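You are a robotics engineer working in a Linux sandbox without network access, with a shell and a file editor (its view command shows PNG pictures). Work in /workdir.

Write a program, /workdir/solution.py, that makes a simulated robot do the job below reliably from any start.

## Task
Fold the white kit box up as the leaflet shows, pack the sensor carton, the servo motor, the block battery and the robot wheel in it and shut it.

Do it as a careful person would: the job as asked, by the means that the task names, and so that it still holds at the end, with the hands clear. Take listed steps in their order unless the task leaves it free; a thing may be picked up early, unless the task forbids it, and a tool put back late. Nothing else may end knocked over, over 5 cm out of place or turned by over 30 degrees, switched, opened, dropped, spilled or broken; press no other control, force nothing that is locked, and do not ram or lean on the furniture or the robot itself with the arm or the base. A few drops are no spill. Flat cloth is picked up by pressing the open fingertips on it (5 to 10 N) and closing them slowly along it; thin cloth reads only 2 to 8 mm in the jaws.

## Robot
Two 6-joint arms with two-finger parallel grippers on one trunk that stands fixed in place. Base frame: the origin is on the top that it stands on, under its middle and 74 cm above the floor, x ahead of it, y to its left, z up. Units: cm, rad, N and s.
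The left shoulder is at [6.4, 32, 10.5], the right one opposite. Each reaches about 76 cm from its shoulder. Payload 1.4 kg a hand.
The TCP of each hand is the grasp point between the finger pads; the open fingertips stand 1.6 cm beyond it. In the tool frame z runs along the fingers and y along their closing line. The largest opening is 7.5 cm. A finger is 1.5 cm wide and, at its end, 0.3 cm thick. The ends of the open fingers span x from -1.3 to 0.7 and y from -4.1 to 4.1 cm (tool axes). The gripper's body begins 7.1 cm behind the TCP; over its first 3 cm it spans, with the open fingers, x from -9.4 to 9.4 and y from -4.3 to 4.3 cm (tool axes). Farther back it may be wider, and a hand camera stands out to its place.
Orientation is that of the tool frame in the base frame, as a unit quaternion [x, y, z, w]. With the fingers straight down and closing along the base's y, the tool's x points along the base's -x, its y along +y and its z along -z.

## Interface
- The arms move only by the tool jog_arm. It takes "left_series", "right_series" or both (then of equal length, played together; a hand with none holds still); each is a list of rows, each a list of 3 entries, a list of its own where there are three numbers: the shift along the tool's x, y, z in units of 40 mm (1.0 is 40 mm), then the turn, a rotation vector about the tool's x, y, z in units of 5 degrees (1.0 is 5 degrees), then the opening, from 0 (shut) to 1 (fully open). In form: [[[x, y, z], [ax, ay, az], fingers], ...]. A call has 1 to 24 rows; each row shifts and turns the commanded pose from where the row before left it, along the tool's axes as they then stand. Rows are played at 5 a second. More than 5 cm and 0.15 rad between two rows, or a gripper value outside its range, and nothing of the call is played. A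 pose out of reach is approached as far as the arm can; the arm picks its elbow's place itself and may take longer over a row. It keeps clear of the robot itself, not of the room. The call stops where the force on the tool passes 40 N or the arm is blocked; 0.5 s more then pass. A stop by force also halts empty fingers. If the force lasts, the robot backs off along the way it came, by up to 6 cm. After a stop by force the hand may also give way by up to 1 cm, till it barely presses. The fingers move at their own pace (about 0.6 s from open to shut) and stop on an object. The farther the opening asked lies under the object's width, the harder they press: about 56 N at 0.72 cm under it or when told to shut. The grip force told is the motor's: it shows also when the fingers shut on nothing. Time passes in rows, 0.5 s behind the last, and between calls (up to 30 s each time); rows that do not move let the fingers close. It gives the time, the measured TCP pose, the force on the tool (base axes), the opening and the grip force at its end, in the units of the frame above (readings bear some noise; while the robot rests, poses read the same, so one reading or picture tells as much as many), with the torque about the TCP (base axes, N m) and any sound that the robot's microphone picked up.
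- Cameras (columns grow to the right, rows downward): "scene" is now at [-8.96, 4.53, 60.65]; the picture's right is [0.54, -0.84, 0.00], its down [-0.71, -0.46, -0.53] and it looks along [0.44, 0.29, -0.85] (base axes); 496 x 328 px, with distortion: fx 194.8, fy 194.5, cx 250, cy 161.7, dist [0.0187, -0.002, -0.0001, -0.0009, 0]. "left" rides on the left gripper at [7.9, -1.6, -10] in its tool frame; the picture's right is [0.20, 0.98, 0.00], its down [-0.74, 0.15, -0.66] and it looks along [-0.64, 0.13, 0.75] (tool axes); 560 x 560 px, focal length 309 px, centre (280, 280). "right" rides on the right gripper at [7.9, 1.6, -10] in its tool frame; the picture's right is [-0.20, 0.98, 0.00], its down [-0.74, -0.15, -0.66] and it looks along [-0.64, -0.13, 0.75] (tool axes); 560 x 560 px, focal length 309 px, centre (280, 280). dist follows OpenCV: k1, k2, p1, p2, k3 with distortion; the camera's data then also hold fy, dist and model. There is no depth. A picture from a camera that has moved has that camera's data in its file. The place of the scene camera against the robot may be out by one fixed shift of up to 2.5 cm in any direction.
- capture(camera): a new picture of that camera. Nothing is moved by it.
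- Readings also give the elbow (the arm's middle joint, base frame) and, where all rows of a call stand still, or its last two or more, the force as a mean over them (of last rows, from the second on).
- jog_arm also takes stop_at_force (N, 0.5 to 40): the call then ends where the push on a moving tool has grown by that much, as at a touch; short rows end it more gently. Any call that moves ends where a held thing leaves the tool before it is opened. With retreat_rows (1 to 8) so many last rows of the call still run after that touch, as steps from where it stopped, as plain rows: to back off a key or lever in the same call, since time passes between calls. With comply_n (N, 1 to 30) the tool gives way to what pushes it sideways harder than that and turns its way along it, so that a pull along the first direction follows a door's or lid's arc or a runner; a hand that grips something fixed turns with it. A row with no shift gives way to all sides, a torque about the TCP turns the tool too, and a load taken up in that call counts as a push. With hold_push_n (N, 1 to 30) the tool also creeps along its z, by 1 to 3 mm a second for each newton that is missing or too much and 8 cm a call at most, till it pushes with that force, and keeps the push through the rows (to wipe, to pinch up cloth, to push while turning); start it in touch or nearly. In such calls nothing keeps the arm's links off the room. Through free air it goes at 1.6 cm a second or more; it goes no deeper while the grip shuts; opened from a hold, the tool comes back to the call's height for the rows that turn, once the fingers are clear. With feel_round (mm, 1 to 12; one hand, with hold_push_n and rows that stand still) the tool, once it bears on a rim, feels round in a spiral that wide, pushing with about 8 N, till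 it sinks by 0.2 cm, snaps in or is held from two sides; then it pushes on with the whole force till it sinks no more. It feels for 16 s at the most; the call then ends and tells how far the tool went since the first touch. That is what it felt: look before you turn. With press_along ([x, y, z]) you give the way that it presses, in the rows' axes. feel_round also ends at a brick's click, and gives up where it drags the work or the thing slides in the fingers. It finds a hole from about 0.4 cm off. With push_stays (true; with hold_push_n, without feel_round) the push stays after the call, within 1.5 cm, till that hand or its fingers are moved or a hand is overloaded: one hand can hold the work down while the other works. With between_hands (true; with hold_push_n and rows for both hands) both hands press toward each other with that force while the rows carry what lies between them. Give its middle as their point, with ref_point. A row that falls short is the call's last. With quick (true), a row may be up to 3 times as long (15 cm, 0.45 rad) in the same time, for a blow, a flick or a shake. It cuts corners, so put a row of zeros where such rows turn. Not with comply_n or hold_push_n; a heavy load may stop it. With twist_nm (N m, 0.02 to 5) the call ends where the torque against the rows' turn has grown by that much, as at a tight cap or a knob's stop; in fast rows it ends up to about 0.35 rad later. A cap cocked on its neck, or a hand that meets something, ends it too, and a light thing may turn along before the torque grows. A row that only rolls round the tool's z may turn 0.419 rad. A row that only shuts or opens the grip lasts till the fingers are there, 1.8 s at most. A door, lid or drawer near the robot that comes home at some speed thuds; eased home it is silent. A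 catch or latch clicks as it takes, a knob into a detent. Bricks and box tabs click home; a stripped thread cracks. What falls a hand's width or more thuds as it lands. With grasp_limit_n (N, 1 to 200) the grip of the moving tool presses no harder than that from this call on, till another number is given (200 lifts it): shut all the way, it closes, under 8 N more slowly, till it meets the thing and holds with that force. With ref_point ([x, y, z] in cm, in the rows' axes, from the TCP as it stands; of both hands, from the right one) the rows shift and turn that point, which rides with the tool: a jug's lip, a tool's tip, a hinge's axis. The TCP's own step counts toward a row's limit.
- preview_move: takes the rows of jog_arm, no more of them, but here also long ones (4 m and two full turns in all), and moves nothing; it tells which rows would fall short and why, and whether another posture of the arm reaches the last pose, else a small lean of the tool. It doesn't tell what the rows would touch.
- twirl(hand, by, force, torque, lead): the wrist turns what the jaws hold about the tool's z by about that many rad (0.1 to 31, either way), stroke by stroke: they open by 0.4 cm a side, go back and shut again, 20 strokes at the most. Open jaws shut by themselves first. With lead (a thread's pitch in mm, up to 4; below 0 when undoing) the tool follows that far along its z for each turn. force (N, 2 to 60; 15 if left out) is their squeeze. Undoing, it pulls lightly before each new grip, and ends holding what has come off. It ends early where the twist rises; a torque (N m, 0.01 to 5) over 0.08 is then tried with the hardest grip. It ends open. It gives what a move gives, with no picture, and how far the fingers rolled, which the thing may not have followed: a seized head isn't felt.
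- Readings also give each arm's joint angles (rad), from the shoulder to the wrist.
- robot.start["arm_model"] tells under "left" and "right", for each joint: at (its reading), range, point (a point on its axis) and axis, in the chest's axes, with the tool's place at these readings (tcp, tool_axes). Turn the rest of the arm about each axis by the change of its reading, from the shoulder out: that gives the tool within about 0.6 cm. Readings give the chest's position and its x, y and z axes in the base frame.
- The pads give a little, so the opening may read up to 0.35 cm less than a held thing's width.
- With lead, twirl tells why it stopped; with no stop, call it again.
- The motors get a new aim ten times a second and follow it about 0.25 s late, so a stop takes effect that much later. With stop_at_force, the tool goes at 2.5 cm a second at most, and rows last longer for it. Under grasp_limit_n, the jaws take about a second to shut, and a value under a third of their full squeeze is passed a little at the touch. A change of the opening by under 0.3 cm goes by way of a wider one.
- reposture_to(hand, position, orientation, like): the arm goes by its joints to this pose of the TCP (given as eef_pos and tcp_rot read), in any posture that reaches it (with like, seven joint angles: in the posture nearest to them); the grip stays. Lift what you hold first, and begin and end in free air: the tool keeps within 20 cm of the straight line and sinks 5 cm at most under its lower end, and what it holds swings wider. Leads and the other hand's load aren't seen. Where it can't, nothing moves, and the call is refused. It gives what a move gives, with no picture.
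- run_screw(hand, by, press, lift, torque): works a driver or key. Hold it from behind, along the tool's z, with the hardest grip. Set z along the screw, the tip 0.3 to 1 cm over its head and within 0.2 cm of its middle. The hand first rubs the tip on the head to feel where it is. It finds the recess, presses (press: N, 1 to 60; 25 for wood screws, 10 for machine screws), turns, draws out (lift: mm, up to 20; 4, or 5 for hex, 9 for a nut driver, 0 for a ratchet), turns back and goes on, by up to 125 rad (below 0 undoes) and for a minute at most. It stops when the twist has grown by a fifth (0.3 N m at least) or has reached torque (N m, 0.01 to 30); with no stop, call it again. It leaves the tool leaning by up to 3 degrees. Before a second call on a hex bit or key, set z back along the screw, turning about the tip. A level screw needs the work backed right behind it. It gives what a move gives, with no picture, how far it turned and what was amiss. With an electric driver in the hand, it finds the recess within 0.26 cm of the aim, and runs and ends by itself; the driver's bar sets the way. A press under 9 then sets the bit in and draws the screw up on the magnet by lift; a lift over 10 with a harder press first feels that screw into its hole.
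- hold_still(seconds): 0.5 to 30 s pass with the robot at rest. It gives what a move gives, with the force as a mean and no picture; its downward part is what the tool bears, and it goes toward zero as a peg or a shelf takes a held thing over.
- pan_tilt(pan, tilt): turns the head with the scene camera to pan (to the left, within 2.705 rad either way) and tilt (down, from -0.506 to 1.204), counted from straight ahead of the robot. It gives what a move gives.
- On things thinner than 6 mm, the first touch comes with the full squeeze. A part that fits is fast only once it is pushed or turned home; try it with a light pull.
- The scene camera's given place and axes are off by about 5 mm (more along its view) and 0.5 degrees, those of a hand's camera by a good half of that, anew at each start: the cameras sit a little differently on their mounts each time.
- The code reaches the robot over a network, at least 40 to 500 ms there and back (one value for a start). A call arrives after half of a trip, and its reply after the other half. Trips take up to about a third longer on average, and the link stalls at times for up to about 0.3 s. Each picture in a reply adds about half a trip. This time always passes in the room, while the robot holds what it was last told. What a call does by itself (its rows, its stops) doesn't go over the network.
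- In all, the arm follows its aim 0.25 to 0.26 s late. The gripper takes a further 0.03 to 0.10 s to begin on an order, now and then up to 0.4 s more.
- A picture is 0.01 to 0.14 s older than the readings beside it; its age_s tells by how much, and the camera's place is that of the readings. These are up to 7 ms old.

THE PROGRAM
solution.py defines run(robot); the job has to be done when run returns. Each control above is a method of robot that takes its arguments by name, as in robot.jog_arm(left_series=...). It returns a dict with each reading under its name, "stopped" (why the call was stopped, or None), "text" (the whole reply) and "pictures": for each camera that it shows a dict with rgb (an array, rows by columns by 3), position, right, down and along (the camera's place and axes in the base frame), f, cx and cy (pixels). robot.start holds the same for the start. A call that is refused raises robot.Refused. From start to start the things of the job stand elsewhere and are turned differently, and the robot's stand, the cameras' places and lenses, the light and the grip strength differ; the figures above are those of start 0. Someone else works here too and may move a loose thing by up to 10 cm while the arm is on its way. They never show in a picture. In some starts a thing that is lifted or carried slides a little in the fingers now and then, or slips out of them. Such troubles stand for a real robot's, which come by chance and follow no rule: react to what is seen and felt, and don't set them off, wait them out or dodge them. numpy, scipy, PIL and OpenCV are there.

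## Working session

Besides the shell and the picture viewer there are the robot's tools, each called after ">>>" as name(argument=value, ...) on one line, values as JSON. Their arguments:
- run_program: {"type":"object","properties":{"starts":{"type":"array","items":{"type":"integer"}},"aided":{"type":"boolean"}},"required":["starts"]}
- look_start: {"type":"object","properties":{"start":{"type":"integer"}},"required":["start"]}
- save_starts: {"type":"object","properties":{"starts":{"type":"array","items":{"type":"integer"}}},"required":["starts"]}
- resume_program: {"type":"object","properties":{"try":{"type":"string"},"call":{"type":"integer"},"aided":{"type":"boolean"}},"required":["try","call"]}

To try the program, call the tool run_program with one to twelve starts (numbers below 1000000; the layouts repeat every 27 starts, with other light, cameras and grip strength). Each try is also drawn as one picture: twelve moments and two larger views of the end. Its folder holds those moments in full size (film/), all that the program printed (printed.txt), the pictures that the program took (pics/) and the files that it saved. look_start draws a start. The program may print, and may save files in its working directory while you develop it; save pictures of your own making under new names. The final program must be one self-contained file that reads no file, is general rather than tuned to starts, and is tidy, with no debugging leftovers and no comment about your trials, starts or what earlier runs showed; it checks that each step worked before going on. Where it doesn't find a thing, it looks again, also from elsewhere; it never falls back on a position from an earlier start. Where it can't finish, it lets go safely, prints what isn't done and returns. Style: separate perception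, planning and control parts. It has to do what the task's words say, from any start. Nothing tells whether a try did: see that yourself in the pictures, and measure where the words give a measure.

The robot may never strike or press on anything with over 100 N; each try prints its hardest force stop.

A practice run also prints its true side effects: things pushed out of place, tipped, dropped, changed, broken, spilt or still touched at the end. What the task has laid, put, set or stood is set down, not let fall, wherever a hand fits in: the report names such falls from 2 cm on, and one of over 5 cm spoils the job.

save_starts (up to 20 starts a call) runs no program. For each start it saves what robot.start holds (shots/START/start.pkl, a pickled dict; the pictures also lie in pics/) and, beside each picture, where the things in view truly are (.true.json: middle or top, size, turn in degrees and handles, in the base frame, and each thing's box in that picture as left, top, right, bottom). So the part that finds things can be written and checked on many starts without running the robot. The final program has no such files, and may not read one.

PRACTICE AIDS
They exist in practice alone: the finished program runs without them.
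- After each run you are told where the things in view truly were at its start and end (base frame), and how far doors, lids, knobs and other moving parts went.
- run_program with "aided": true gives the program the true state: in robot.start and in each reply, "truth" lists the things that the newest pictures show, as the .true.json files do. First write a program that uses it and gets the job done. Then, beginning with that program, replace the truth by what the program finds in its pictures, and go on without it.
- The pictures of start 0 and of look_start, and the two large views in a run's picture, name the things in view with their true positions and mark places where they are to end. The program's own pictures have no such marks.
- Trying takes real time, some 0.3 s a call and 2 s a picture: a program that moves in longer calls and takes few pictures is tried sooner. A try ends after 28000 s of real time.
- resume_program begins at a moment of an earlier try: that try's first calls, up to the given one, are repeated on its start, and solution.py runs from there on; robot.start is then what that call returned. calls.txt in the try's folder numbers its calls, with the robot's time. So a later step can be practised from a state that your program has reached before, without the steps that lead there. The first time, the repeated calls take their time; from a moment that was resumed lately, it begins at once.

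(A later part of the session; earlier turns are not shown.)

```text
truly, at the start (base frame, cm): white kit box middle [17.5, -12.4, 0.2], turned 1.0 degrees; sensor carton middle [19.1, -54.8, 1.3], turned 58.0 degrees; white kit box inside top [17.5, -12.3, 0.3], turned 1.0 degrees; servo motor middle [26.2, -59.9, 1.4], turned 49.0 degrees; block battery middle [21.0, -67.1, 1.3], turned 60.0 degrees; robot wheel middle [14.1, -62.0, 1.3], turned 54.0 degrees; kit box leaflet middle [51.4, -22.1, 13.3], turned -102.0 degrees; white kit box right front ear middle [28.2, -21.4, 0.2], turned to -0.0 degrees (shut 90.0, open 0.0); white kit box right side middle [28.0, -12.2, 0.2], turned to -0.0 degrees (shut 90.0, open 0.0); white kit box front wall middle [17.7, -21.5, 0.2], turned to -0.0 degrees (shut 90.0, open 0.0); white kit box wall top middle [17.8, -24.2, 0.2], turned to -0.0 degrees (shut 90.0, open 0.0); white kit box inner wall middle [17.8, -26.8, 0.2], turned to 0.0 degrees (shut 90.0, open 0.0); white kit box right back ear middle [27.8, -3.2, 0.2], turned to 0.0 degrees (shut 90.0, open 0.0); white kit box right lid wing middle [26.5, 5.6, 0.2], turned to 0.0 degrees (shut 90.0, open 0.0); white kit box lid flap middle [16.9, 13.1, 0.2], turned to 0.0 degrees (shut 90.0, open 0.0); white kit box back wall middle [17.3, -3.4, 0.2], turned to -0.0 degrees (shut 90.0, open 0.0)
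truly, at the end (base frame, cm): white kit box middle [27.9, 11.7, 0.2], turned 150.0 degrees; sensor carton middle [32.1, 12.3, 1.2], turned 147.0 degrees; white kit box inside top [27.9, 11.6, 0.3], turned 150.0 degrees; servo motor middle [29.7, 7.6, 1.3], turned 156.0 degrees; block battery middle [26.0, 15.1, 1.2], turned 150.0 degrees; robot wheel middle [23.8, 11.0, 1.2], turned -135.0 degrees; white kit box wall top middle [31.1, 17.3, 4.9], turned to 79.7 degrees (shut 90.0, open 0.0); kit box leaflet middle [51.4, -22.1, 13.3], turned -102.0 degrees; white kit box front wall middle [31.3, 17.5, 2.5], turned to 89.5 degrees (shut 90.0, open 0.0); white kit box inner wall middle [30.9, 16.9, 2.7], turned to 99.2 degrees (shut 90.0, open 0.0); white kit box lid middle [27.6, 11.1, 4.5], turned to 95.5 degrees (shut 90.0, open 0.0); white kit box right side middle [20.9, 15.8, 2.5], turned to 89.7 degrees (shut 90.0, open 0.0); white kit box right lid wing middle [21.3, 14.9, 2.8], turned to 102.1 degrees (shut 90.0, open 0.0); white kit box left lid wing middle [34.1, 7.6, 2.8], turned to 101.2 degrees (shut 90.0, open 0.0); white kit box left side middle [35.0, 7.7, 2.5], turned to 89.8 degrees (shut 90.0, open 0.0); white kit box right back ear middle [20.0, 9.0, 2.5], turned to 89.6 degrees (shut 90.0, open 0.0)
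truly, parts that move: white kit box right front ear turns from 90 (shut) to 0 (open) degrees: -0 at the start, -2.1 to 172 on the way, 89.6 at the end; white kit box right side turns from 90 (shut) to 0 (open) degrees: -0 at the start, -0 to 135.5 on the way, 89.7 at the end; white kit box front wall turns from 90 (shut) to 0 (open) degrees: -0 at the start, -0.2 to 92.6 on the way, 89.5 at the end; white kit box wall top turns from 90 (shut) to 0 (open) degrees: -0 at the start, -0 to 82.3 on the way, 79.7 at the end; white kit box inner wall turns from 90 (shut) to 0 (open) degrees: 0 at the start, -0.1 to 128 on the way, 99.2 at the end; white kit box right back ear turns from 90 (shut) to 0 (open) degrees: 0 at the start, -2.1 to 172 on the way, 89.6 at the end; white kit box right lid wing turns from 90 (shut) to 0 (open) degrees: 0 at the start, 0 to 172 on the way, 102.1 at the end; white kit box lid flap turns from 90 (shut) to 0 (open) degrees: 0 at the start, 0 to 112.2 on the way, 84.2 at the end

start 199: the program ran to its end; ended at 51 s after 42 calls; force stops 0; side effects: none; picture: runs/056_start199/film.png
truly, at the start (base frame, cm): white kit box middle [27.9, -19.7, 0.2], turned 134.0 degrees; sensor carton middle [36.2, 25.7, 1.3], turned -61.0 degrees; white kit box inside top [27.8, -19.9, 0.3], turned 134.0 degrees; servo motor middle [28.3, 22.0, 1.4], turned -70.0 degrees; block battery middle [24.5, 30.0, 1.3], turned -59.0 degrees; robot wheel middle [32.3, 33.6, 1.3], turned -65.0 degrees; white kit box left side middle [35.2, -27.3, 0.2], turned to -0.0 degrees (shut 90.0, open 0.0); white kit box left front ear middle [41.8, -20.9, 0.2], turned to -0.0 degrees (shut 90.0, open 0.0); kit tray middle [30.4, 27.9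, 0.6], turned -65.0 degrees; white kit box left back ear middle [28.7, -33.5, 0.2], turned to 0.0 degrees (shut 90.0, open 0.0); white kit box front wall middle [34.4, -13.5, 0.2], turned to -0.0 degrees (shut 90.0, open 0.0); white kit box wall top middle [36.3, -11.6, 0.2], turned to -0.0 degrees (shut 90.0, open 0.0); white kit box back wall middle [21.4, -26.0, 0.2], turned to -0.0 degrees (shut 90.0, open 0.0); white kit box inner wall middle [38.2, -9.8, 0.2], turned to 0.0 degrees (shut 90.0, open 0.0); white kit box left lid wing middle [21.6, -38.9, 0.2], turned to 0.0 degrees (shut 90.0, open 0.0); white kit box lid middle [15.3, -31.9, 0.2], turned to -0.0 degrees (shut 90.0, open 0.0)
truly, at the end (base frame, cm): white kit box middle [27.9, -19.7, 0.2], turned 134.0 degrees; sensor carton middle [36.2, 25.7, 1.3], turned -61.0 degrees; block battery middle [24.5, 30.0, 1.3], turned -59.0 degrees; robot wheel middle [32.3, 33.6, 1.3], turned -65.0 degrees; white kit box left side middle [35.2, -27.3, 0.2], turned to -0.0 degrees (shut 90.0, open 0.0); kit tray middle [30.4, 27.9, 0.6], turned -65.0 degrees; white kit box left front ear middle [41.8, -20.9, 0.2], turned to -0.0 degrees (shut 90.0, open 0.0); white kit box front wall middle [34.4, -13.5, 0.2], turned to -0.0 degrees (shut 90.0, open 0.0); white kit box wall top middle [36.3, -11.6, 0.2], turned to -0.0 degrees (shut 90.0, open 0.0); white kit box inner wall middle [38.2, -9.8, 0.2], turned to 0.0 degrees (shut 90.0, open 0.0)
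truly, parts that move: white kit box left side turns from 90 (shut) to 0 (open) degrees: -0 at the start, -0 to -0 on the way, -0 at the end; white kit box left front ear turns from 90 (shut) to 0 (open) degrees: -0 at the start, -0 to -0 on the way, -0 at the end; white kit box left back ear turns from 90 (shut) to 0 (open) degrees: 0 at the start, 0 to 0 on the way, 0 at the end; white kit box front wall turns from 90 (shut) to 0 (open) degrees: -0 at the start, -0 to -0 on the way, -0 at the end; white kit box wall top turns from 90 (shut) to 0 (open) degrees: -0 at the start, -0 to -0 on the way, -0 at the end; white kit box back wall turns from 90 (shut) to 0 (open) degrees: -0 at the start, -0 to -0 on the way, -0 at the end; white kit box inner wall turns from 90 (shut) to 0 (open) degrees: 0 at the start, 0 to 0 on the way, 0 at the end; white kit box left lid wing turns from 90 (shut) to 0 (open) degrees: 0 at the start, 0 to 0 on the way, 0 at the end

start 200: the program ran to its end; ended at 1378 s after 814 calls; force stops 0; side effects: none; picture: runs/056_start200/film.png
truly, at the start (base frame, cm): white kit box middle [20.4, -8.3, 0.2], turned -25.0 degrees; sensor carton middle [14.7, -60.8, 1.3], turned -174.0 degrees; white kit box inside top [20.4, -8.1, 0.3], turned -25.0 degrees; servo motor middle [14.4, -52.1, 1.4], turned 177.0 degrees; block battery middle [23.3, -51.8, 1.3], turned -172.0 degrees; robot wheel middle [23.5, -60.4, 1.3], turned -178.0 degrees; kit box leaflet middle [52.6, -17.5, 13.3], turned -83.0 degrees; white kit box right front ear middle [26.0, -21.1, 0.2], turned to -0.0 degrees (shut 90.0, open 0.0); white kit box lid flap middle [31.2, 14.9, 0.2], turned to 0.0 degrees (shut 90.0, open 0.0);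 white kit box right side middle [29.9, -12.7, 0.2], turned to -0.0 degrees (shut 90.0, open 0.0); white kit box lid middle [27.8, 7.6, 0.2], turned to -0.0 degrees (shut 90.0, open 0.0); white kit box right lid wing middle [36.5, 3.9, 0.2], turned to 0.0 degrees (shut 90.0, open 0.0); white kit box right back ear middle [33.7, -4.6, 0.2], turned to 0.0 degrees (shut 90.0, open 0.0); white kit box wall top middle [15.4, -18.9, 0.2], turned to -0.0 degrees (shut 90.0, open 0.0); white kit box front wall middle [16.5, -16.5, 0.2], turned to -0.0 degrees (shut 90.0, open 0.0); white kit box left lid wing middle [19.3, 11.9, 0.2], turned to 0.0 degrees (shut 90.0, open 0.0)
truly, at the end (base frame, cm): white kit box inside top [29.8, -8.2, 0.3], turned 28.0 degrees; white kit box wall top middle [32.8, -14.0, 4.9], turned to 80.8 degrees (shut 90.0, open 0.0); kit box leaflet middle [52.6, -17.5, 13.3], turned -83.0 degrees; white kit box front wall middle [32.9, -14.3, 2.5], turned to 89.5 degrees (shut 90.0, open 0.0); white kit box inner wall middle [32.6, -13.6, 2.6], turned to 98.2 degrees (shut 90.0, open 0.0); white kit box left side middle [22.6, -12.1, 2.5], turned to 89.8 degrees (shut 90.0, open 0.0); white kit box lid middle [29.5, -7.7, 4.5], turned to 95.5 degrees (shut 90.0, open 0.0); white kit box left lid wing middle [23.1, -11.3, 2.8], turned to 101.7 degrees (shut 90.0, open 0.0); white kit box right lid wing middle [36.1, -4.5, 2.8], turned to 102.0 degrees (shut 90.0, open 0.0); white kit box right side middle [37.1, -4.6, 2.5], turned to 89.8 degrees (shut 90.0, open 0.0); kit tray middle [19.0, -56.2, 0.6], turned -178.0 degrees; white kit box back wall middle [26.7, -2.4, 2.5], turned to 87.6 degrees (shut 90.0, open 0.0); white kit box right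 back ear middle [31.8, -0.2, 2.5], turned to 89.4 degrees (shut 90.0, open 0.0)
truly, parts that move: white kit box right front ear turns from 90 (shut) to 0 (open) degrees: -0 at the start, -2.6 to 172 on the way, 89.6 at the end; white kit box lid flap turns from 90 (shut) to 0 (open) degrees: 0 at the start, 0 to 115 on the way, 84.2 at the end; white kit box right side turns from 90 (shut) to 0 (open) degrees: -0 at the start, -0 to 135.7 on the way, 89.8 at the end; white kit box lid turns from 90 (shut) to 0 (open) degrees: -0 at the start, -0.3 to 95.5 on the way, 95.5 at the end; white kit box right lid wing turns from 90 (shut) to 0 (open) degrees: 0 at the start, 0 to 172 on the way, 102 at the end; white kit box right back ear turns from 90 (shut) to 0 (open) degrees: 0 at the start, -2.6 to 172 on the way, 89.4 at the end; white kit box wall top turns from 90 (shut) to 0 (open) degrees: -0 at the start, -0.1 to 88.3 on the way, 80.8 at the end; white kit box front wall turns from 90 (shut) to 0 (open) degrees: -0 at the start, -0.2 to 92.4 on the way, 89.5 at the end

start 205: the program ran to its end; ended at 1421 s after 763 calls; force stops 0; side effects: none; picture: runs/056_start205/film.png
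truly, at the start (base frame, cm): white kit box middle [18.5, -14.3, 0.2], turned 15.0 degrees; sensor carton middle [23.4, -50.5, 1.3], turned 40.0 degrees; white kit box inside top [18.5, -14.1, 0.3], turned 15.0 degrees; servo motor middle [28.6, -57.5, 1.4], turned 31.0 degrees; block battery middle [21.5, -62.8, 1.3], turned 42.0 degrees; robot wheel middle [16.4, -55.8, 1.3], turned 36.0 degrees; white kit box right front ear middle [31.0, -20.5, 0.2], turned to -0.0 degrees (shut 90.0, open 0.0); white kit box inner wall middle [22.2, -28.1, 0.2], turned to 0.0 degrees (shut 90.0, open 0.0); white kit box wall top middle [21.5, -25.6, 0.2], turned to -0.0 degrees (shut 90.0, open 0.0); white kit box front wall middle [20.8, -23.0, 0.2], turned to -0.0 degrees (shut 90.0, open 0.0); white kit box right side middle [28.7, -11.6, 0.2], turned to -0.0 degrees (shut 90.0, open 0.0); kit box leaflet middle [54.9, -9.7, 13.3], turned -78.0 degrees; white kit box right lid wing middle [23.1, 5.4, 0.2], turned to 0.0 degrees (shut 90.0, open 0.0); white kit box left front ear middle [10.7, -25.9, 0.2], turned to -0.0 degrees (shut 90.0, open 0.0); white kit box right back ear middle [26.4, -2.9, 0.2], turned to 0.0 degrees (shut 90.0, open 0.0); kit tray middle [22.4, -56.6, 0.6], turned 36.0 degrees
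truly, at the end (base frame, cm): white kit box middle [29.5, -11.7, 0.2], turned 28.0 degrees; white kit box inside top [29.4, -11.6, 0.3], turned 28.0 degrees; white kit box wall top middle [32.5, -17.3, 4.9], turned to 80.1 degrees (shut 90.0, open 0.0); white kit box left front ear middle [27.9, -19.8, 2.5], turned to 89.6 degrees (shut 90.0, open 0.0); white kit box front wall middle [32.7, -17.6, 2.5], turned to 89.5 degrees (shut 90.0, open 0.0); white kit box inner wall middle [32.3, -17.0, 2.7], turned to 98.9 degrees (shut 90.0, open 0.0); white kit box lid middle [29.2, -11.1, 4.8], turned to 93.1 degrees (shut 90.0, open 0.0); white kit box left lid wing middle [22.8, -14.8, 3.1], turned to 102.1 degrees (shut 90.0, open 0.0); white kit box left side middle [22.3, -15.6, 2.5], turned to 89.7 degrees (shut 90.0, open 0.0); white kit box right side middle [36.7, -7.9, 2.5], turned to 89.8 degrees (shut 90.0, open 0.0); kit box leaflet middle [54.9, -9.7, 13.3], turned -78.0 degrees; white kit box left back ear middle [21.6, -8.8, 2.5], turned to 89.4 degrees (shut 90.0, open 0.0); kit tray middle [22.6, -56.6, 0.6], turned 37.0 degrees; white kit box back wall middle [26.3, -5.8, 2.5], turned to 87.4 degrees (shut 90.0, open 0.0)
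truly, parts that move: white kit box right front ear turns from 90 (shut) to 0 (open) degrees: -0 at the start, -2.8 to 172 on the way, 89.6 at the end; white kit box inner wall turns from 90 (shut) to 0 (open) degrees: 0 at the start, -0.1 to 124.9 on the way, 98.9 at the end; white kit box wall top turns from 90 (shut) to 0 (open) degrees: -0 at the start, -0 to 84.9 on the way, 80.1 at the end; white kit box front wall turns from 90 (shut) to 0 (open) degrees: -0 at the start, -0.1 to 92.5 on the way, 89.5 at the end; white kit box right side turns from 90 (shut) to 0 (open) degrees: -0 at the start, -0 to 135.8 on the way, 89.8 at the end; white kit box right lid wing turns from 90 (shut) to 0 (open) degrees: 0 at the start, 0 to 172 on the way, 102.3 at the end; white kit box left front ear turns from 90 (shut) to 0 (open) degrees: -0 at the start, -2.3 to 172 on the way, 89.6 at the end; white kit box right back ear turns from 90 (shut) to 0 (open) degrees: 0 at the start, -2.8 to 172 on the way, 89.4 at the end

start 210: the program ran to its end; ended at 883 s after 418 calls; force stops 0; side effects: none; picture: runs/056_start210/film.png
truly, at the start (base frame, cm): white kit box middle [29.3, -23.4, 0.2], turned 171.0 degrees; sensor carton middle [35.4, 18.5, 1.3], turned -82.0 degrees; white kit box inside top [29.3, -23.6, 0.3], turned 171.0 degrees; servo motor middle [26.6, 17.9, 1.4], turned -91.0 degrees; block battery middle [26.0, 26.7, 1.3], turned -80.0 degrees; robot wheel middle [34.6, 27.2, 1.3], turned -86.0 degrees; white kit box left side middle [39.7, -25.0, 0.2], turned to -0.0 degrees (shut 90.0, open 0.0); white kit box left back ear middle [38.3, -33.9, 0.2], turned to 0.0 degrees (shut 90.0, open 0.0); kit tray middle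 [30.7, 22.6, 0.6], turned -86.0 degrees; white kit box back wall middle [27.9, -32.3, 0.2], turned to -0.0 degrees (shut 90.0, open 0.0); white kit box left front ear middle [41.1, -15.9, 0.2], turned to -0.0 degrees (shut 90.0, open 0.0); white kit box left lid wing middle [35.9, -42.5, 0.2], turned to 0.0 degrees (shut 90.0, open 0.0); white kit box front wall middle [30.7, -14.5, 0.2], turned to -0.0 degrees (shut 90.0, open 0.0); white kit box lid middle [26.6, -40.7, 0.2], turned to -0.0 degrees (shut 90.0, open 0.0); white kit box wall top middle [31.1, -11.8, 0.2], turned to -0.0 degrees (shut 90.0, open 0.0); white kit box inner wall middle [31.5, -9.2, 0.2], turned to 0.0 degrees (shut 90.0, open 0.0)
truly, at the end (base frame, cm): white kit box middle [37.5, -19.0, 0.2], turned 110.0 degrees; sensor carton middle [35.4, 18.5, 1.3], turned -82.0 degrees; white kit box inside top [37.4, -19.0, 0.3], turned 110.0 degrees; servo motor middle [26.6, 17.9, 1.4], turned -91.0 degrees; block battery middle [26.0, 26.7, 1.3], turned -80.0 degrees; robot wheel middle [34.6, 27.2, 1.3], turned -86.0 degrees; white kit box left back ear middle [33.0, -27.0, 2.9], turned to 76.5 degrees (shut 90.0, open 0.0); white kit box left side middle [40.4, -27.0, 2.5], turned to 79.4 degrees (shut 90.0, open 0.0); white kit box left front ear middle [45.5, -22.2, 3.0], turned to 88.6 degrees (shut 90.0, open 0.0); kit tray middle [30.7, 22.6, 0.6], turned -86.0 degrees; white kit box left lid wing middle [24.0, -33.9, 0.2], turned to 0.1 degrees (shut 90.0, open 0.0); white kit box back wall middle [29.0, -22.0, 0.2], turned to 0.0 degrees (shut 90.0, open 0.0); white kit box right back ear middle [29.5, -15.5, 3.0], turned to 89.3 degrees (shut 90.0, open 0.0); white kit box lid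 middle [21.0, -24.9, 0.2], turned to -0.0 degrees (shut 90.0, open 0.0); white kit box right side middle [34.6, -10.9, 2.5], turned to 79.1 degrees (shut 90.0, open 0.0); white kit box right front ear middle [41.8, -11.3, 3.0], turned to 84.0 degrees (shut 90.0, open 0.0)
truly, parts that move: white kit box left side turns from 90 (shut) to 0 (open) degrees: -0 at the start, -0 to 137.4 on the way, 79.4 at the end; white kit box left back ear turns from 90 (shut) to 0 (open) degrees: 0 at the start, -6.2 to 172 on the way, 76.5 at the end; white kit box back wall turns from 90 (shut) to 0 (open) degrees: -0 at the start, -0.7 to 0.4 on the way, 0 at the end; white kit box left front ear turns from 90 (shut) to 0 (open) degrees: -0 at the start, -6.2 to 172 on the way, 88.6 at the end; white kit box left lid wing turns from 90 (shut) to 0 (open) degrees: 0 at the start, 0 to 0.1 on the way, 0.1 at the end; white kit box front wall turns from 90 (shut) to 0 (open) degrees: -0 at the start, -0.1 to 0.7 on the way, 0.4 at the end; white kit box lid turns from 90 (shut) to 0 (open) degrees: -0 at the start, -0.4 to 0.3 on the way, -0 at the end; white kit box wall top turns from 90 (shut) to 0 (open) degrees: -0 at the start, -0 to 13.1 on the way, 2.3 at the end

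start 207: the program ran to its end; ended at 1279 s after 716 calls; force stops 0; side effects: none; picture: runs/056_start207/film.png
truly, at the start (base frame, cm): white kit box middle [23.9, 20.7, 0.2], turned 63.0 degrees; sensor carton middle [5.5, 59.5, 1.3], turned 140.0 degrees; white kit box inside top [23.7, 20.8, 0.3], turned 63.0 degrees; servo motor middle [11.5, 65.9, 1.4], turned 131.0 degrees; block battery middle [18.0, 59.8, 1.3], turned 142.0 degrees; robot wheel middle [12.0, 53.6, 1.3], turned 136.0 degrees; white kit box right front ear middle [36.8, 25.9, 0.2], turned to -0.0 degrees (shut 90.0, open 0.0); white kit box right side middle [28.6, 30.1, 0.2], turned to -0.0 degrees (shut 90.0, open 0.0); white kit box wall top middle [34.4, 15.4, 0.2], turned to -0.0 degrees (shut 90.0, open 0.0); white kit box front wall middle [32.0, 16.6, 0.2], turned to -0.0 degrees (shut 90.0, open 0.0); white kit box inner wall middle [36.7, 14.3, 0.2], turned to 0.0 degrees (shut 90.0, open 0.0); white kit box right back ear middle [20.6, 34.1, 0.2], turned to 0.0 degrees (shut 90.0, open 0.0); white kit box back wall middle [15.8, 24.7, 0.2], turned to -0.0 degrees (shut 90.0, open 0.0); white kit box left front ear middle [27.5, 7.2, 0.2], turned to -0.0 degrees (shut 90.0, open 0.0); white kit box left side middle [19.2, 11.3, 0.2], turned to -0.0 degrees (shut 90.0, open 0.0); white kit box lid middle [8.2, 28.5, 0.2], turned to -0.0 degrees (shut 90.0, open 0.0)
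truly, at the end (base frame, cm): white kit box middle [26.3, 11.8, 0.2], turned 150.0 degrees; sensor carton middle [30.8, 11.8, 1.2], turned -28.0 degrees; white kit box inside top [26.2, 11.6, 0.3], turned 150.0 degrees; servo motor middle [27.4, 7.6, 1.3], turned 149.0 degrees; block battery middle [26.4, 14.3, 1.2], turned -28.0 degrees; robot wheel middle [21.8, 11.4, 1.2], turned -153.0 degrees; white kit box wall top middle [29.5, 17.2, 4.9], turned to 80.0 degrees (shut 90.0, open 0.0); white kit box front wall middle [29.7, 17.5, 2.5], turned to 89.5 degrees (shut 90.0, open 0.0); white kit box inner wall middle [29.3, 16.9, 2.7], turned to 99.0 degrees (shut 90.0, open 0.0); white kit box lid middle [25.9, 11.1, 4.6], turned to 94.8 degrees (shut 90.0, open 0.0); white kit box right side middle [19.3, 15.9, 2.5], turned to 89.8 degrees (shut 90.0, open 0.0); white kit box right lid wing middle [19.7, 15.0, 2.9], turned to 102.2 degrees (shut 90.0, open 0.0); white kit box left side middle [33.3, 7.6, 2.5], turned to 89.8 degrees (shut 90.0, open 0.0); white kit box right back ear middle [18.3, 9.1, 2.5], turned to 89.4 degrees (shut 90.0, open 0.0); white kit box back wall middle [22.9, 5.9, 2.5], turned to 87.5 degrees (shut 90.0, open 0.0); kit tray middle [11.8, 59.6, 0.6], turned 136.0 degrees
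truly, parts that move: white kit box right front ear turns from 90 (shut) to 0 (open) degrees: -0 at the start, -1.4 to 172 on the way, 89.6 at the end; white kit box right side turns from 90 (shut) to 0 (open) degrees: -0 at the start, -0 to 134.9 on the way, 89.8 at the end; white kit box wall top turns from 90 (shut) to 0 (open) degrees: -0 at the start, -0 to 83.2 on the way, 80 at the end; white kit box front wall turns from 90 (shut) to 0 (open) degrees: -0 at the start, -0.2 to 92 on the way, 89.5 at the end; white kit box inner wall turns from 90 (shut) to 0 (open) degrees: 0 at the start, 0 to 125.2 on the way, 99 at the end; white kit box right back ear turns from 90 (shut) to 0 (open) degrees: 0 at the start, -1.3 to 172 on the way, 89.4 at the end; white kit box back wall turns from 90 (shut) to 0 (open) degrees: -0 at the start, -0.6 to 90.6 on the way, 87.5 at the end; white kit box left front ear turns from 90 (shut) to 0 (open) degrees: -0 at the start, -0.4 to 172 on the way, 89.6 at the end
```

```bash
cd /workdir; tools/o.sh 056 199; echo; tools/o.sh 056 214 300 | cut -c1-140; echo; tools/o.sh 056 210 | cut -c1-130 | grep -v "^lifted\|^left.*F\[.*\] *$" | tail -75
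```

```text
room [34 44 72 48.] box [27.49 -20.07 43.82] 0.38 tray [29.45 27.35] 0.67 leaflet [-19.11 -6.17] 0.48 t0 box [27.9, -19.7] 134.0
room [34 44 72 48.] box [27.33 -19.98 43.29] 0.44 tray [28.94 27.14] 0.65 leaflet [-19.24 -6.21] 0.47 t23 
room [34 44 72 48.] box [27.58 -19.81 42.61] 0.45 tray [29.51 27.81] 0.66 leaflet [-19.03 -6.28] 0.40 t23 
Not done: find the things, fold the box up, pack the parts, shut the lid (the flat box or the tray is nowhere to be seen).
end t23 est [27.6 -19.8 42.6]

ready t302 [0.2 r S+ 1 15] 
slid t321 [-0.1 -2.8 11 ] F[1 0 -0.] box [18.1, -2.2] 21.0 t0 est [17.6 -2 290.6]
== EdgeLift inner wall t321 
ready t328 [1.0 r -1 5 -1.6] 
lifted t338 [12.8 -1.6 1.7] F[-5 -0 -21.] w5.22 [10.6 -1.6 0.2] [14.9 -1.7 3.2] g7 IW=34 WT=14 box [18.2, -2.3] 21.0
left t343 [9.6 0.1 14.3] F[-0 -0 3.] IW=11 WT=2 box [18.1, -2.3] 20.0
== EdgeLift inner wall t343 
ready t349 [1.0 r -1 0 -1.6] 
lifted t358 [12.8 -1.6 1.3] F[-4 1 -21.] w5.06 [10.5 -1.6 0.1] [15 -1.7 2.4] g1 IW=36 WT=13 box [18.1, -2.1] 21.0
left t363 [8.6 -3.8 12.1] F[-1 0 3.] IW=13 WT=2 box [18.0, -2.1] 21.0
== EarFold ('front ear', 1) t363 
ready t382 [1.4 r 0 [20 -15.]] hold [-4 5.] lean 30 
bent t386 [2.1 7.6 1.6] F[-1 2 -1.] fe+=171 S+=75
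left t391 [11.9 -1.9 12.5] F[0 -0 1.] fe+=87
== move ('front ear', -1) t391 
goal [26 -16 160.01] 0.0 t391 
ready t410 [0.1 r S+ 1 15] box [18.1, -2.1] 20.0
slid t423 [-1.2 3.9 12.6] F[1 -1 3.] S+=81 box [20.4, -21.7] 113.0 t0 est [20.1 -21.7 383 ]
ready t430 [0.1 r S- 1 15] 
slid t445 [-1 2.7 14.5] F[1 -0 2.] S+=65 box [25.8, -16.0] -110.0 t0 est [25.5 -16 519.6]
== EarFold ('front ear', -1) t445 
ready t461 [1.8 l -15 [5 0.]] hold [0 0.] lean 30 
bent t466 [2.7 -7.6 0.4] F[-0 -1 1.] S-=77 fe-=172
left t472 [7.8 -10 16.2] F[-1 0 0.] fe-=88
== EarFold ('back ear', 1) t472 
ready t490 [2.4 r 0 [5 0.]] hold [9 0.] lean 30 S+=46 box [25.9, -15.3] -106.0
bent t495 [-1.6 7.5 1.5] F[-1 2 -1.] be+=172
left t501 [-7.7 6.2 11.2] F[-0 0 1.] be+=90
== move ('back ear', -1) t501 
goal [20 -14 100.01] 0.0 t501 
ready t521 [1.4 r S- -1 0] 
slid t532 [-1.9 0.8 12 ] F[-0 -1 4.] S-=81 box [20.1, -13.9] -169.0 t0 est [19.7 -13.8 460.9]
== EarFold ('back ear', -1) t532 
ready t551 [2.1 r 15 [5 -15.]] hold [9 0.] lean 30 
bent t556 [-1.8 -7.6 1.5] F[-0 -1 1.] S-=75 be-=171
left t562 [-11.9 -4.7 7.1] F[1 -1 -0.] be-=87
== Square ('side', 1) t562 
ready t576 [0.3 l S+ -1 15] S+=44 box [20.0, -13.8] -168.0
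left t588 [5.3 4.3 16.7] F[2 -1 4.] 
== Square ('side', 1) t588 
ready t595 [0.0 l S+ -1 15] 
left t606 [0.8 -0.4 9.9] F[1 -0 1.] 
== Square ('side', 1) t606 
ready t612 [-0.1 l S+ -1 15] box [19.9, -13.8] -168.0
left t623 [-1.5 -0.8 14.9] F[0 -0 1.] 
== Square ('side', 1) t623 
ready t636 [-0.3 r S+ 1 30] fe+=90
left t648 [-3.4 1.3 11.4] F[0 -2 4.] fe+=87 S+=46 box [18.6, -9.9] -168.0
== Square ('side', 1) t648 
ready t661 [0.4 l S+ -1 0] S+=44
left t672 [-0.4 0.8 11.4] F[-0 -1 2.] box [18.5, -9.9] -168.0
== Square ('side', -1) t672 
ready t685 [1.5 r S- 1 0] 
left t695 [-0 3.5 15 ] F[-0 0 0.] S-=82
== move ('side', 1) t695 
goal [20 -10 110.01] 0.0 t695 
ready t709 [1.3 r S- 1 0] 
slid t716 [-4.4 1.4 13.6] F[-1 0 -1.] box [20.1, -10.1] -160.0 t0 est [19.7 -10 469.8]
== Square ('side', 1) t716 
ready t724 [0.8 r S+ 1 0] S+=41
left t735 [-3.5 6.2 12.7] F[1 -0 -1.] box [19.9, -10.1] -160.0
== Square ('side', 1) t735 
ready t744 [0.7 r S+ 1 15] S+=38 box [19.7, -10.2] -159.0
left t755 [-2.3 6.9 11.9] F[-1 -1 -2.] S+=46
Not done: fold the box up, pack the parts, shut the lid (the side does not stay folded).
end t758 est [19 -10.6 471.6]

== Overbend ('side', 1) t282 
ready t304 [1.2 r 90 28 0] hold [4 -5.] lean 42 
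held t338 [0.1 6.2 2.3] F[-0 -4 -5.] S+=132
left t342 [1.6 15.7 7.6] F[-2 0 -0.] S+=79
== EdgeLift inner wall t342 
ready t368 [0.5 r 1 0 1.6] 
== EdgeLift inner wall t383 
ready t391 [0.2 r 1 -5 1.6] 
left t408 [8.2 2.9 13.1] F[-1 -0 4.] box [37.3, -20.4] -98.0
== EdgeLift inner wall t408 
ready t417 [0.8 r 1 0 1.6] 
left t432 [14.8 -2.2 13.8] F[-1 -1 4.] WT=2 IW=14
== EarFold ('back ear', 1) t432 
ready t455 [1.8 r -15 [-10 15.]] hold [9 0.] lean 30 
bent t460 [-1.7 7.4 1.1] F[-0 1 -1.] S+=69 be+=172
left t466 [-1.1 4 12.5] F[-0 0 0.] be+=90
== move ('front ear', 1) t466 
goal None 0.7 t466 
== move ('front ear', 1) t466 
goal None 1.4 t466 
== move ('front ear', 1) t466 
goal None 2.1 t466 
== move ('front ear', 1) t466 
goal [22 -22 310.02] 2.1 t466 
ready t509 [1.5 r S- -1 0] box [37.3, -20.5] -99.0
slid t524 [3.7 0.8 12.4] F[0 0 -0.] box [27.3, -28.4] 161.0 t0 est [25.8 -27.8 70.9]
ready t534 [1.1 r S- 1 15] 
slid t547 [0.1 -2.4 11.2] F[0 -0 0.] box [27.3, -22.6] 60.0 t0 est [25.8 -22.2 -29.5]
ready t554 [1.5 r S+ 1 0] 
slid t561 [-4.8 -4 11.6] F[-0 0 -3.] S+=79 box [23.3, -22.6] 40.0 t0 est [22 -22.2 -49.8]
== EarFold ('front ear', 1) t561 
ready t586 [0.8 r 15 [-10 15.]] hold [-9 -4.] lean 42 
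bent t590 [2.3 7.8 1.6] F[-0 1 -3.] S+=71 fe+=171
left t596 [5 1.4 13.7] F[-1 0 -3.] fe+=88 box [23.4, -22.6] 40.0
== EarFold ('front ear', -1) t596 
ready t615 [1.6 r 0 [20 -15.]] hold [-9 0.] lean 30 
bent t620 [1.9 -7.9 1.6] F[-2 -1 -4.] S-=74 fe-=172
left t627 [8.5 -0.7 14.1] F[1 1 -3.] fe-=89
== move ('back ear', -1) t627 
goal [24 -28 100.01] 0.0 t627 box [23.4, -22.7] 40.0
ready t656 [0.3 r S+ 1 30] S+=91 box [24.5, -22.0] 44.0
slid t669 [2 3.8 11.1] F[1 0 2.] S+=79 fe+=84 box [27.2, -27.8] 139.0 t0 est [25.9 -27.4 48.9]
ready t678 [1.5 r S- 1 0] 
slid t687 [-9.8 -7 15.5] F[1 -1 -2.] S-=80 box [25.1, -28.6] -170.0 t0 est [23.8 -28.1 99.6]
== EarFold ('back ear', -1) t687 
 ! left hand out of reach row 2 (row 2: the arm would meet the robot's body; short by 0.7 cm and 0.017 rad)
BLOCKED the arm does not reach there t704 
== EarFold ('back ear', -1) t710 
ready t727 [1.7 r 15 [-10 0.]] hold [9 0.] lean 30 
bent t732 [-2.2 -7.8 1.5] F[0 -1 -2.] S-=71 be-=172 box [25.2, -28.6] -170.0
left t737 [-4.9 -4 13 ] F[2 -2 -2.] S-=68 be-=76
== Square ('side', -1) t737 
ready t762 [1.5 r S- 1 0] box [25.2, -28.7] -170.0
left t772 [-0.1 -2.8 13.5] F[0 0 -0.] S-=80
== move ('side', 1) t772 
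goal [36 -18 20.] 0.0 t772 
ready t784 [1.5 r S- 1 0] 
slid t796 [-7.1 -9.2 8.5] F[-0 2 -3.] box [37.5, -18.9] 110.0 t0 est [36.1 -18.5 19.8]
== Square ('side', 1) t796 
ready t804 [1.5 r S+ 1 0] 
left t816 [-2.8 6.1 12.9] F[0 0 1.] S+=79
== move front wall t816 
goal None 0.7 t816 
== move front wall t816 
goal None 1.4 t816 
== move front wall t816 
goal None 2.1 t816 
== move front wall t816 
goal None 2.8 t816 
== move front wall t816 
goal None 3.5 t816 
== move front wall t816 
goal None 4.2 t816 
Not done: fold the box up, pack the parts, shut the lid (the front wall is out of reach).
end t883 est [36.1 -18.5 19.6]
```

```bash
cd /workdir; grep -E "^L|Not done|Trace" /tmp/dry5.txt | cut -c1-70; for s in 211 192 193 194 195 196 200 205 207; do echo "--- $s: $(grep -E '^== ' runs/056_start$s/out.txt | awk '{print $2}' | sort | uniq -c | awk '{printf "%s%s ",$2,$1}')"; grep -E "BLOCKED|refind|STOP|thud|AMISS" runs/056_start$s/out.txt | cut -c1-120; done
```

```text
L0/5 cpu 46 moves 5: EdgeL:si1[1.4] Overb:si1[1.5] EdgeL:si-1[1.5] Ove
L1/5 cpu 41 moves 4: EdgeL:si-1[0.3] Overb:si-1[2.3] move:si1 
L2/5 cpu 49 moves 5: EdgeL:si-1[1.0] Overb:si-1[2.1] move:si1 
L4/5 cpu 58 moves 6: EdgeL:si1[1.4] Overb:si1[2.5] EdgeL:si-1[1.4] Ove
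L5/5 cpu 39 moves 4: EdgeL:si-1[1.5] Overb:si-1[2.5] move:si1 
L6/5 cpu 55 moves 6: EdgeL:si1[1.5] Overb:si1[2.6] EdgeL:si-1[1.5] Ove
L7/5 cpu 55 moves 6: EdgeL:si1[1.5] Overb:si1[1.9] move:si-1 
L8/5 cpu 56 moves 5: EdgeL:si-1[1.5] Overb:si-1[2.5] move:si1 
L10/5 cpu 76 moves 6: EdgeL:si1[1.5] Overb:si1[2.4] EdgeL:si-1[1.5] Ov
L11/5 cpu 50 moves 4: EdgeL:si1[1.5] Overb:si1[1.9] EdgeL:si-1[1.5] mo
L12/5 cpu 70 moves 6: EdgeL:si1[1.1] Overb:si1[2.5] EdgeL:si-1[1.4] Ov
L13/5 cpu 48 moves 4: EdgeL:si1[1.5] Overb:si1[2.4] EdgeL:si-1[1.5] Ov
L15/5 cpu 48 moves 4: EdgeL:si1[1.4] EdgeL:si-1[1.5] Overb:si-1[1.8] m
L19/5 cpu 48 moves 5: EdgeL:si1[1.0] Overb:si1[2.1] move:si-1 
L20/5 cpu 48 moves 5: EdgeL:si1[1.5] Overb:si1[2.4] EdgeL:si-1[1.5] Ov
L21/5 cpu 44 moves 5: EdgeL:si1[0.2] EdgeL:si-1[0.5] move:si1 
L22/5 cpu 81 moves 9: EdgeL:si1[0.9] EdgeL:si-1[1.4] Overb:si-1[2.2] m
L23/5 cpu 81 moves 8: EdgeL:si1[1.5] Overb:si1[2.6] EdgeL:si-1[1.4] Ov
L25/5 cpu 70 moves 7: EdgeL:si1[0.1] Overb:si1[1.5] move:si-1 
L3/5 cpu 65 moves 8: EdgeL:si1[0.5] EdgeL:si-1[0.8] move:si1 
--- 211: EarFold4 EdgeLift10 FrontRoll1 LidLift1 LidShut1 LidSwing1 Overbend5 Square2 move6 pack4 
--- 192: EarFold4 EdgeLift9 FrontRoll1 LidLift1 LidShut1 LidSwing1 Overbend8 Square2 move11 pack4 
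--- 193: EarFold4 EdgeLift10 FrontRoll1 LidLift1 LidShut1 LidSwing1 Overbend6 Square2 move7 pack4 
BLOCKED stopped in row 1 (right hand): the force on the tool passed its limit at 40 N (t t633  box [31.7, -17.7, 0.2] -1
BLOCKED stopped in row 3 (right hand): the force on the tool passed its limit at 40 N (t t875 
--- 194: EarFold4 EdgeLift9 FrontRoll1 LidLift1 LidShut1 LidSwing1 Overbend5 Square2 move8 pack6 
AMISS sensor carton
BLOCKED the fingers do not get down beside the block battery t1170 
--- 195: EarFold4 EdgeLift7 FrontRoll1 LidLift1 LidShut1 LidSwing1 Overbend5 Square2 move5 pack6 
--- 196: EarFold4 EdgeLift9 FrontRoll3 LidLift2 LidShut1 LidSwing2 Overbend5 Square2 move5 pack4 
BLOCKED the arm does not reach there t593  box [30.9, 17.1, 0.2] -30.0 t0
BLOCKED the arm does not reach there t661  box [30.9, 17.2, 0.3] -29.0 t1
--- 200: EarFold4 EdgeLift9 FrontRoll1 LidLift10 LidShut1 LidSwing1 Overbend6 Square2 move5 pack4 
--- 205: EarFold4 EdgeLift6 FrontRoll1 LidLift4 LidShut1 LidSwing4 Overbend6 Square2 move5 pack4 
BLOCKED the arm does not reach there t93 
--- 207: EarFold4 EdgeLift10 FrontRoll1 LidLift1 LidShut1 LidSwing1 Overbend6 Square2 move5 pack6 
BLOCKED the fingers do not get down beside the sensor carton t1018 
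AMISS block battery
```

```bash
cd /workdir; head -3 runs/056_start210/out.txt; grep -n "look" runs/056_start214/out.txt | sed -n 1,14p | cut -c1-120; sed -n '/^class Estimate/,$p' src/b_track.py; cat > /tmp/p5.py <<'E'
exec(open('tools/lib.py').read())
d=Fake('056_start210'); print(ang(d.angles), d.room.table_edges, d.room.walls, d.tray, list(d.room.solids)); print(d.E.x.round(3))
m=Moves(d.E,d.room); print(m.free.sum())
t=FrontRoll(d.angles,'front wall')
for n in itertools.islice(m.promising([t]),25): print((m.poses[n]*[1,1,57.3]).round(),'%.0f'%m.cost[n],'%.2f'%d.planner.merit([t],m.poses[n]),end=' | ')
E
python3 /tmp/p5.py
```

```text
room [30. 52. 80. 44.] box [ 29.66 -22.41  81.39] 0.57 tray [29.68 23.53] 0.85 leaflet [42.87  6.94] 0.42 t0  box [29.3, -23.4, 0.2] 171.0 t0
== EdgeLift ('side', -1) t78 
ready   t85 [0.5 r -1 -10 3.5] 
50:  look r True 170 0.93 IW5~6(11) WT5~6(2)
53:  look r True 74 0.73 IW5~5(11) WT5~4(2)
57:  look r True 170 0.90 IW6~6(13) WT6~6(2)
60:  look l True 121 0.74 WT7~4(2)
61:  look r True 82 0.89 IW8~3(13) WT7~3(2)
64:  look r True 163 0.89 IW7~3(13) WT6~2(2)
68:  look r True 127 0.86 IW7~3(13) WT6~2(2)
71:  look r True 150 0.86 IW8~2(13) WT7~2(2)
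73:  look r True 95 0.92 IW8~2(13) WT7~2(2)
76:  look r True 165 0.85 IW9~2(13) WT7~1(2)
79:  look r True 106 0.86 IW8~1(13) WT7~1(2)
80:  look l True 93 0.84 IW9~1(13) WT7~1(2)
83:  look l True 197 0.87 IW8~1(13) WT6~1(2)
86:  look l True 98 0.82 IW8~1(13) WT6~1(2)
class Estimate:
    """A Kalman filter over the errors of both arms and the pose of the box on the table.

    Each arm has 18 errors: its joints' zeros, the seat of its hand and the seat of its base.
    """

    ARM_SPREAD = np.r_[[0.012] * 3, [0.04] * 3, [0.25] * 3, [0.02] * 3, [0.3] * 3, [0.01] * 3]
    PICTURE_SPREAD = np.r_[[0.07] * 3, [0.003] * 3]
    SLOT = {'left': slice(0, 18), 'right': slice(18, 36), 'box': slice(36, 39)}

    def __init__(self):
        self.x = np.zeros(39)
        self.covariance = np.diag(np.r_[self.ARM_SPREAD, self.ARM_SPREAD, 1, 1, 1] ** 2)
        self.camera_seat = {hand: np.zeros(3) for hand in HANDS}
        self.angles = {name: 0.0 for name in HINGES}
        self.former, self.angle_spread = dict(self.angles), dict(self.angles)

    @property
    def origin(self):
        return np.array([*self.x[36:38], 0])

    @property
    def heading(self):
        return turn(Z, self.x[38])

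    def place_box(self, pose, shift, twist):
        self.x[36:] = pose
        self.covariance[36:], self.covariance[:, 36:] = 0, 0
        self.box_may_have_moved(shift, twist)

    def box_may_have_moved(self, shift, twist):
        self.covariance[36:, 36:] += np.diag([shift, shift, twist]) ** 2

    def doubt_everything(self):
        self.box_may_have_moved(1.8, 0.1)
        self.angle_spread = {name: spread and max(spread, 5) for name, spread in self.angle_spread.items()}

    def expect(self, name, angle, spread):
        self.former[name], self.angles[name], self.angle_spread[name] = self.angles[name], angle, spread

    @staticmethod
    def sensitivity(hand, q, at):
        points, _, _, R = arm_chain(hand, q)
        seat = np.block([[R, -skew(at - points[-1]) @ R], [0 * R, R]])
        base = np.block([[np.eye(3), -skew(at - shoulder(hand) * [1, 1, 0])], [0 * R, np.eye(3)]])
        return np.hstack([jacobian(hand, q, at), seat, base])

    def true_pose(self, hand, q):
        """Where the TCP truly is when the joints read q."""
        x = self.x[self.SLOT[hand]]
        points, _, _, R = arm_chain(hand, q + x[:6])
        wrist, R, lean = points[-1] + R @ x[6:9], R @ from_rotvec(x[9:12]), from_rotvec(x[15:])
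        foot = shoulder(hand) * [1, 1, 0]
        return foot + x[12:15] + lean @ (wrist + R @ (WRIST_TO_TCP - self.camera_seat[hand]) - foot), lean @ R

    def joints_for(self, hand, p, R):
        """The joint readings at which the TCP truly has this pose."""
        x = self.x[self.SLOT[hand]]
        foot, lean = shoulder(hand) * [1, 1, 0], from_rotvec(x[15:])
        wrist = foot + (p - R @ (WRIST_TO_TCP - self.camera_seat[hand]) - foot - x[12:15]) @ lean
        R = lean.T @ R @ from_rotvec(x[9:12]).T
        return inverse(hand, wrist + R @ (WRIST_TO_TCP - x[6:9]), R)[0] - x[:6]

    def correct(self, view, hand, q):
        """Moves the camera of a hand's picture to where it truly is."""
        (p, R), (true_p, true_R) = forward(hand, q), self.true_pose(hand, q)
        view.position = true_p + true_R @ ((view.position - p) @ R + self.camera_seat[hand])
        view.axes = true_R @ R.T @ view.axes

    def observation(self, hand, q, position):
        """How the state moves a hand camera against the box, in the box's axes."""
        H = np.zeros((6, 39))
        H[:, self.SLOT[hand]] = self.sensitivity(hand, q, position)
        H[:2, 36:38], H[:3, 38], H[5, 38] = -np.eye(2), np.cross(position - self.origin, Z), -1
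        return np.kron(np.eye(2), self.heading.T) @ H

    def prior(self, view, hand, q):
        """The hinges that may have turned, and how unsure they and the camera's pose against the box are."""
        H = self.observation(hand, q, view.position)
        hinges = [name for group in HINGE_GROUPS if any(self.angle_spread[name] for name in group) for name in group]
        prior = np.diag(np.r_[self.PICTURE_SPREAD, [max(self.angle_spread[name], 0.5) for name in hinges]] ** 2)
        prior[:6, :6] += H @ self.covariance @ H.T
        return H, hinges, prior

    def doubt_after(self, view, hand, q, wanted):
        """How unsure the wanted hinges would be after this view, and how many points of edges it would show."""
        _, hinges, prior = self.prior(view, hand, q)
        eye = (view.position - self.origin) @ self.heading
        edges = Edges(view, eye, self.heading.T @ view.axes, self.angles)
        J = np.einsum('ni,nik->nk', edges.normals, edges.shifts(eye, hinges)) * np.maximum(0.3 * edges.cut, np.where(edges.darkens, 0.12, 0.05))[:, None]
        spread = np.sqrt(np.diag(np.linalg.inv(J.T @ J + np.linalg.inv(prior))))[6:]
        return sum(spread[hinges.index(name)] for name in wanted if name in hinges), edges.weight.sum()

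    def fit_box(self, view, hand, q, least_support):
        """Fits the box in a corrected picture and takes in what that tells: True if it matches, None if too little of it is in view."""
        H, hinges, prior = self.prior(view, hand, q)
        fit = self.last_fit = EdgeFit(view, (view.position - self.origin) @ self.heading, self.heading.T @ view.axes, self.angles, hinges, prior).solve([self.former, SPRUNG_FRONT, SPRUNG_LID])
        if fit is None or fit.weight < 25:
            return None
        if fit.support < least_support or fit.x[:6] @ np.linalg.solve(prior[:6, :6], fit.x[:6]) > 60:
            return False
        gain = self.covariance @ H.T @ np.linalg.inv(prior[:6, :6])
        self.x = self.x + gain @ fit.x[:6]
        self.covariance = self.covariance - gain @ (prior[:6, :6] - fit.covariance[:6, :6]) @ gain.T
        self.angles = fit.angles
        for name, variance in zip(hinges, np.diag(fit.covariance)[6:]):
            self.angle_spread[name] = max(np.sqrt(variance), 0.7)
        return True


def hide_robot(view, arms):
    """Hides the mast, the feet and these balls of the arms."""
    for balls in [MAST, (np.array([shoulder(hand) * [1, 1, 0.4] for hand in HANDS]), [5.5] * 2), *arms]:
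        view.hide_balls(*balls)


def hide_own_hand(view, p, R, opening):
    for finger in (1, -1):
        for a, b in zip(FINGER_SECTIONS, FINGER_SECTIONS[1:]):
            corners = [(x, finger * (opening / 2 + y), z) for z, back, thick in (a, b) for x in (FINGER_FRONT, back) for y in (0, thick)]
            view.hide(p + np.array(corners) @ R.T)
    view.hide(p + np.array(list(itertools.product((-9.4, 0.9), (-5.2, 5.2), (-6.3, -12)))) @ R.T)


# The ends of the open fingers as their outlines show them to the hand's camera, in the tool frame.
OUTLINED_TIPS = np.array([[0.56, -3.96, 1.55], [0.56, 3.96, 1.55]])


def fingertip_pixel(grey, near):
    """The end of the dark finger that points up the picture near this pixel, or None."""
    left, top = (near - [26, 26]).astype(int)
    window = cv2.resize(grey[top:top + 60, left:left + 52], None, fx=4, fy=4, interpolation=cv2.INTER_LINEAR)
    dark, bright = np.percentile(window, 6), np.median(window[:100])
    labels = cv2.connectedComponents((window < (dark + bright) / 2).astype(np.uint8))[1]
    rows, columns = np.nonzero(labels == np.bincount(labels[-1], minlength=2)[1:].argmax() + 1)
    if bright - dark < 35 or len(rows) < 1500 or not 20 < rows.min() < 190:
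        return None
    end = np.sort(rows)[20]
    return np.array([left + (columns[(rows > end + 6) & (rows < end + 24)].mean() + 0.5) / 4, top + (end + 0.5) / 4]) - 0.5


def camera_seat_error(grey, view, p, R):
    """How far the hand's camera sits from its stated place, in the tool's axes, judged by the open fingers."""
    tips = p + OUTLINED_TIPS @ R.T
    stated = view.project(tips)
    seen = [fingertip_pixel(grey, pixel) for pixel in stated]
    if any(pixel is None for pixel in seen):
        return None
    motions = [np.broadcast_to(-a, tips.shape) for a in R.T] + [np.cross(tips - view.position, view.axes[:, 2])]
    J = np.column_stack([(view.project(tips + 1e-3 * m) - stated).ravel() / 1e-3 for m in motions])
    weights = np.diag(1 / np.array([0.3, 0.3, 0.3, 0.006]) ** 2)
    return np.linalg.solve(J.T @ J / 0.25 + weights, J.T @ (np.array(seen) - stated).ravel() / 0.25)[:3]
WT7 IW10 S+87 fe+84 be+89 S-79 fe-88 be-76 [[ 1.    0.02 29.5 ]
 [-1.   -0.02 51.5 ]
 [-0.02  1.   79.5 ]
 [ 0.02 -1.   44.5 ]] [array([ 1.  ,  0.02, 29.  ]), array([ 0.02, -1.  , 44.  ])] [29.72 23.77  0.07] [('bench', np.float64(-0.017452406437283477), np.float64(0.9998476951563913)), 'tray', 'leaflet']
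[  0.01   0.01   0.02   0.03   0.04  -0.01   0.22  -0.22  -0.33   0.     0.     0.    -0.09   0.08  -0.22   0.    -0.01  -0.01  -0.     0.01   0.01   0.05  -0.02   0.06
   0.24   0.13  -0.17  -0.    -0.     0.01   0.25  -0.03  -0.42  -0.01  -0.02  -0.    36.12 -18.41   0.35]
1313
[ 30. -26. 110.] 80 -inf | [ 24. -26.  90.] 74 -inf | [ 36. -26. 130.] 95 -inf | [ 22. -22. 130.] 98 -inf | [ 24. -28.  60.] 69 -inf | [ 34. -18. 190.] 128 -inf | [ 30. -34. 120.] 95 -inf | [ 38. -24. 100.] 82 -inf | [ 30. -22. 160.] 109 -inf | [ 16. -16. 120.] 119 -inf | [ 20. -18. 310.] 104 -inf | [ 32. -26.  60.] 47 -inf | [ 22. -34.  90.] 88 -inf | [ 22. -22.  30.] 85 -inf | [ 38. -24. 150.] 115 -inf | [ 38. -34. 120.] 109 -inf | [ 12. -10. 310.] 140 -inf | [ 32. -26. 210.] 131 -inf | [ 24. -30. 140.] 102 -inf | [ 30. -20.  30.] 46 -inf | [ 22. -18. 160.] 113 -inf | [ 32. -34.  80.] 79 -inf | [ 14. -12. 110.] 138 -inf | [ 38. -18. 190.] 137 -inf | [ 26. -24. 320.] 74 -inf | 
```

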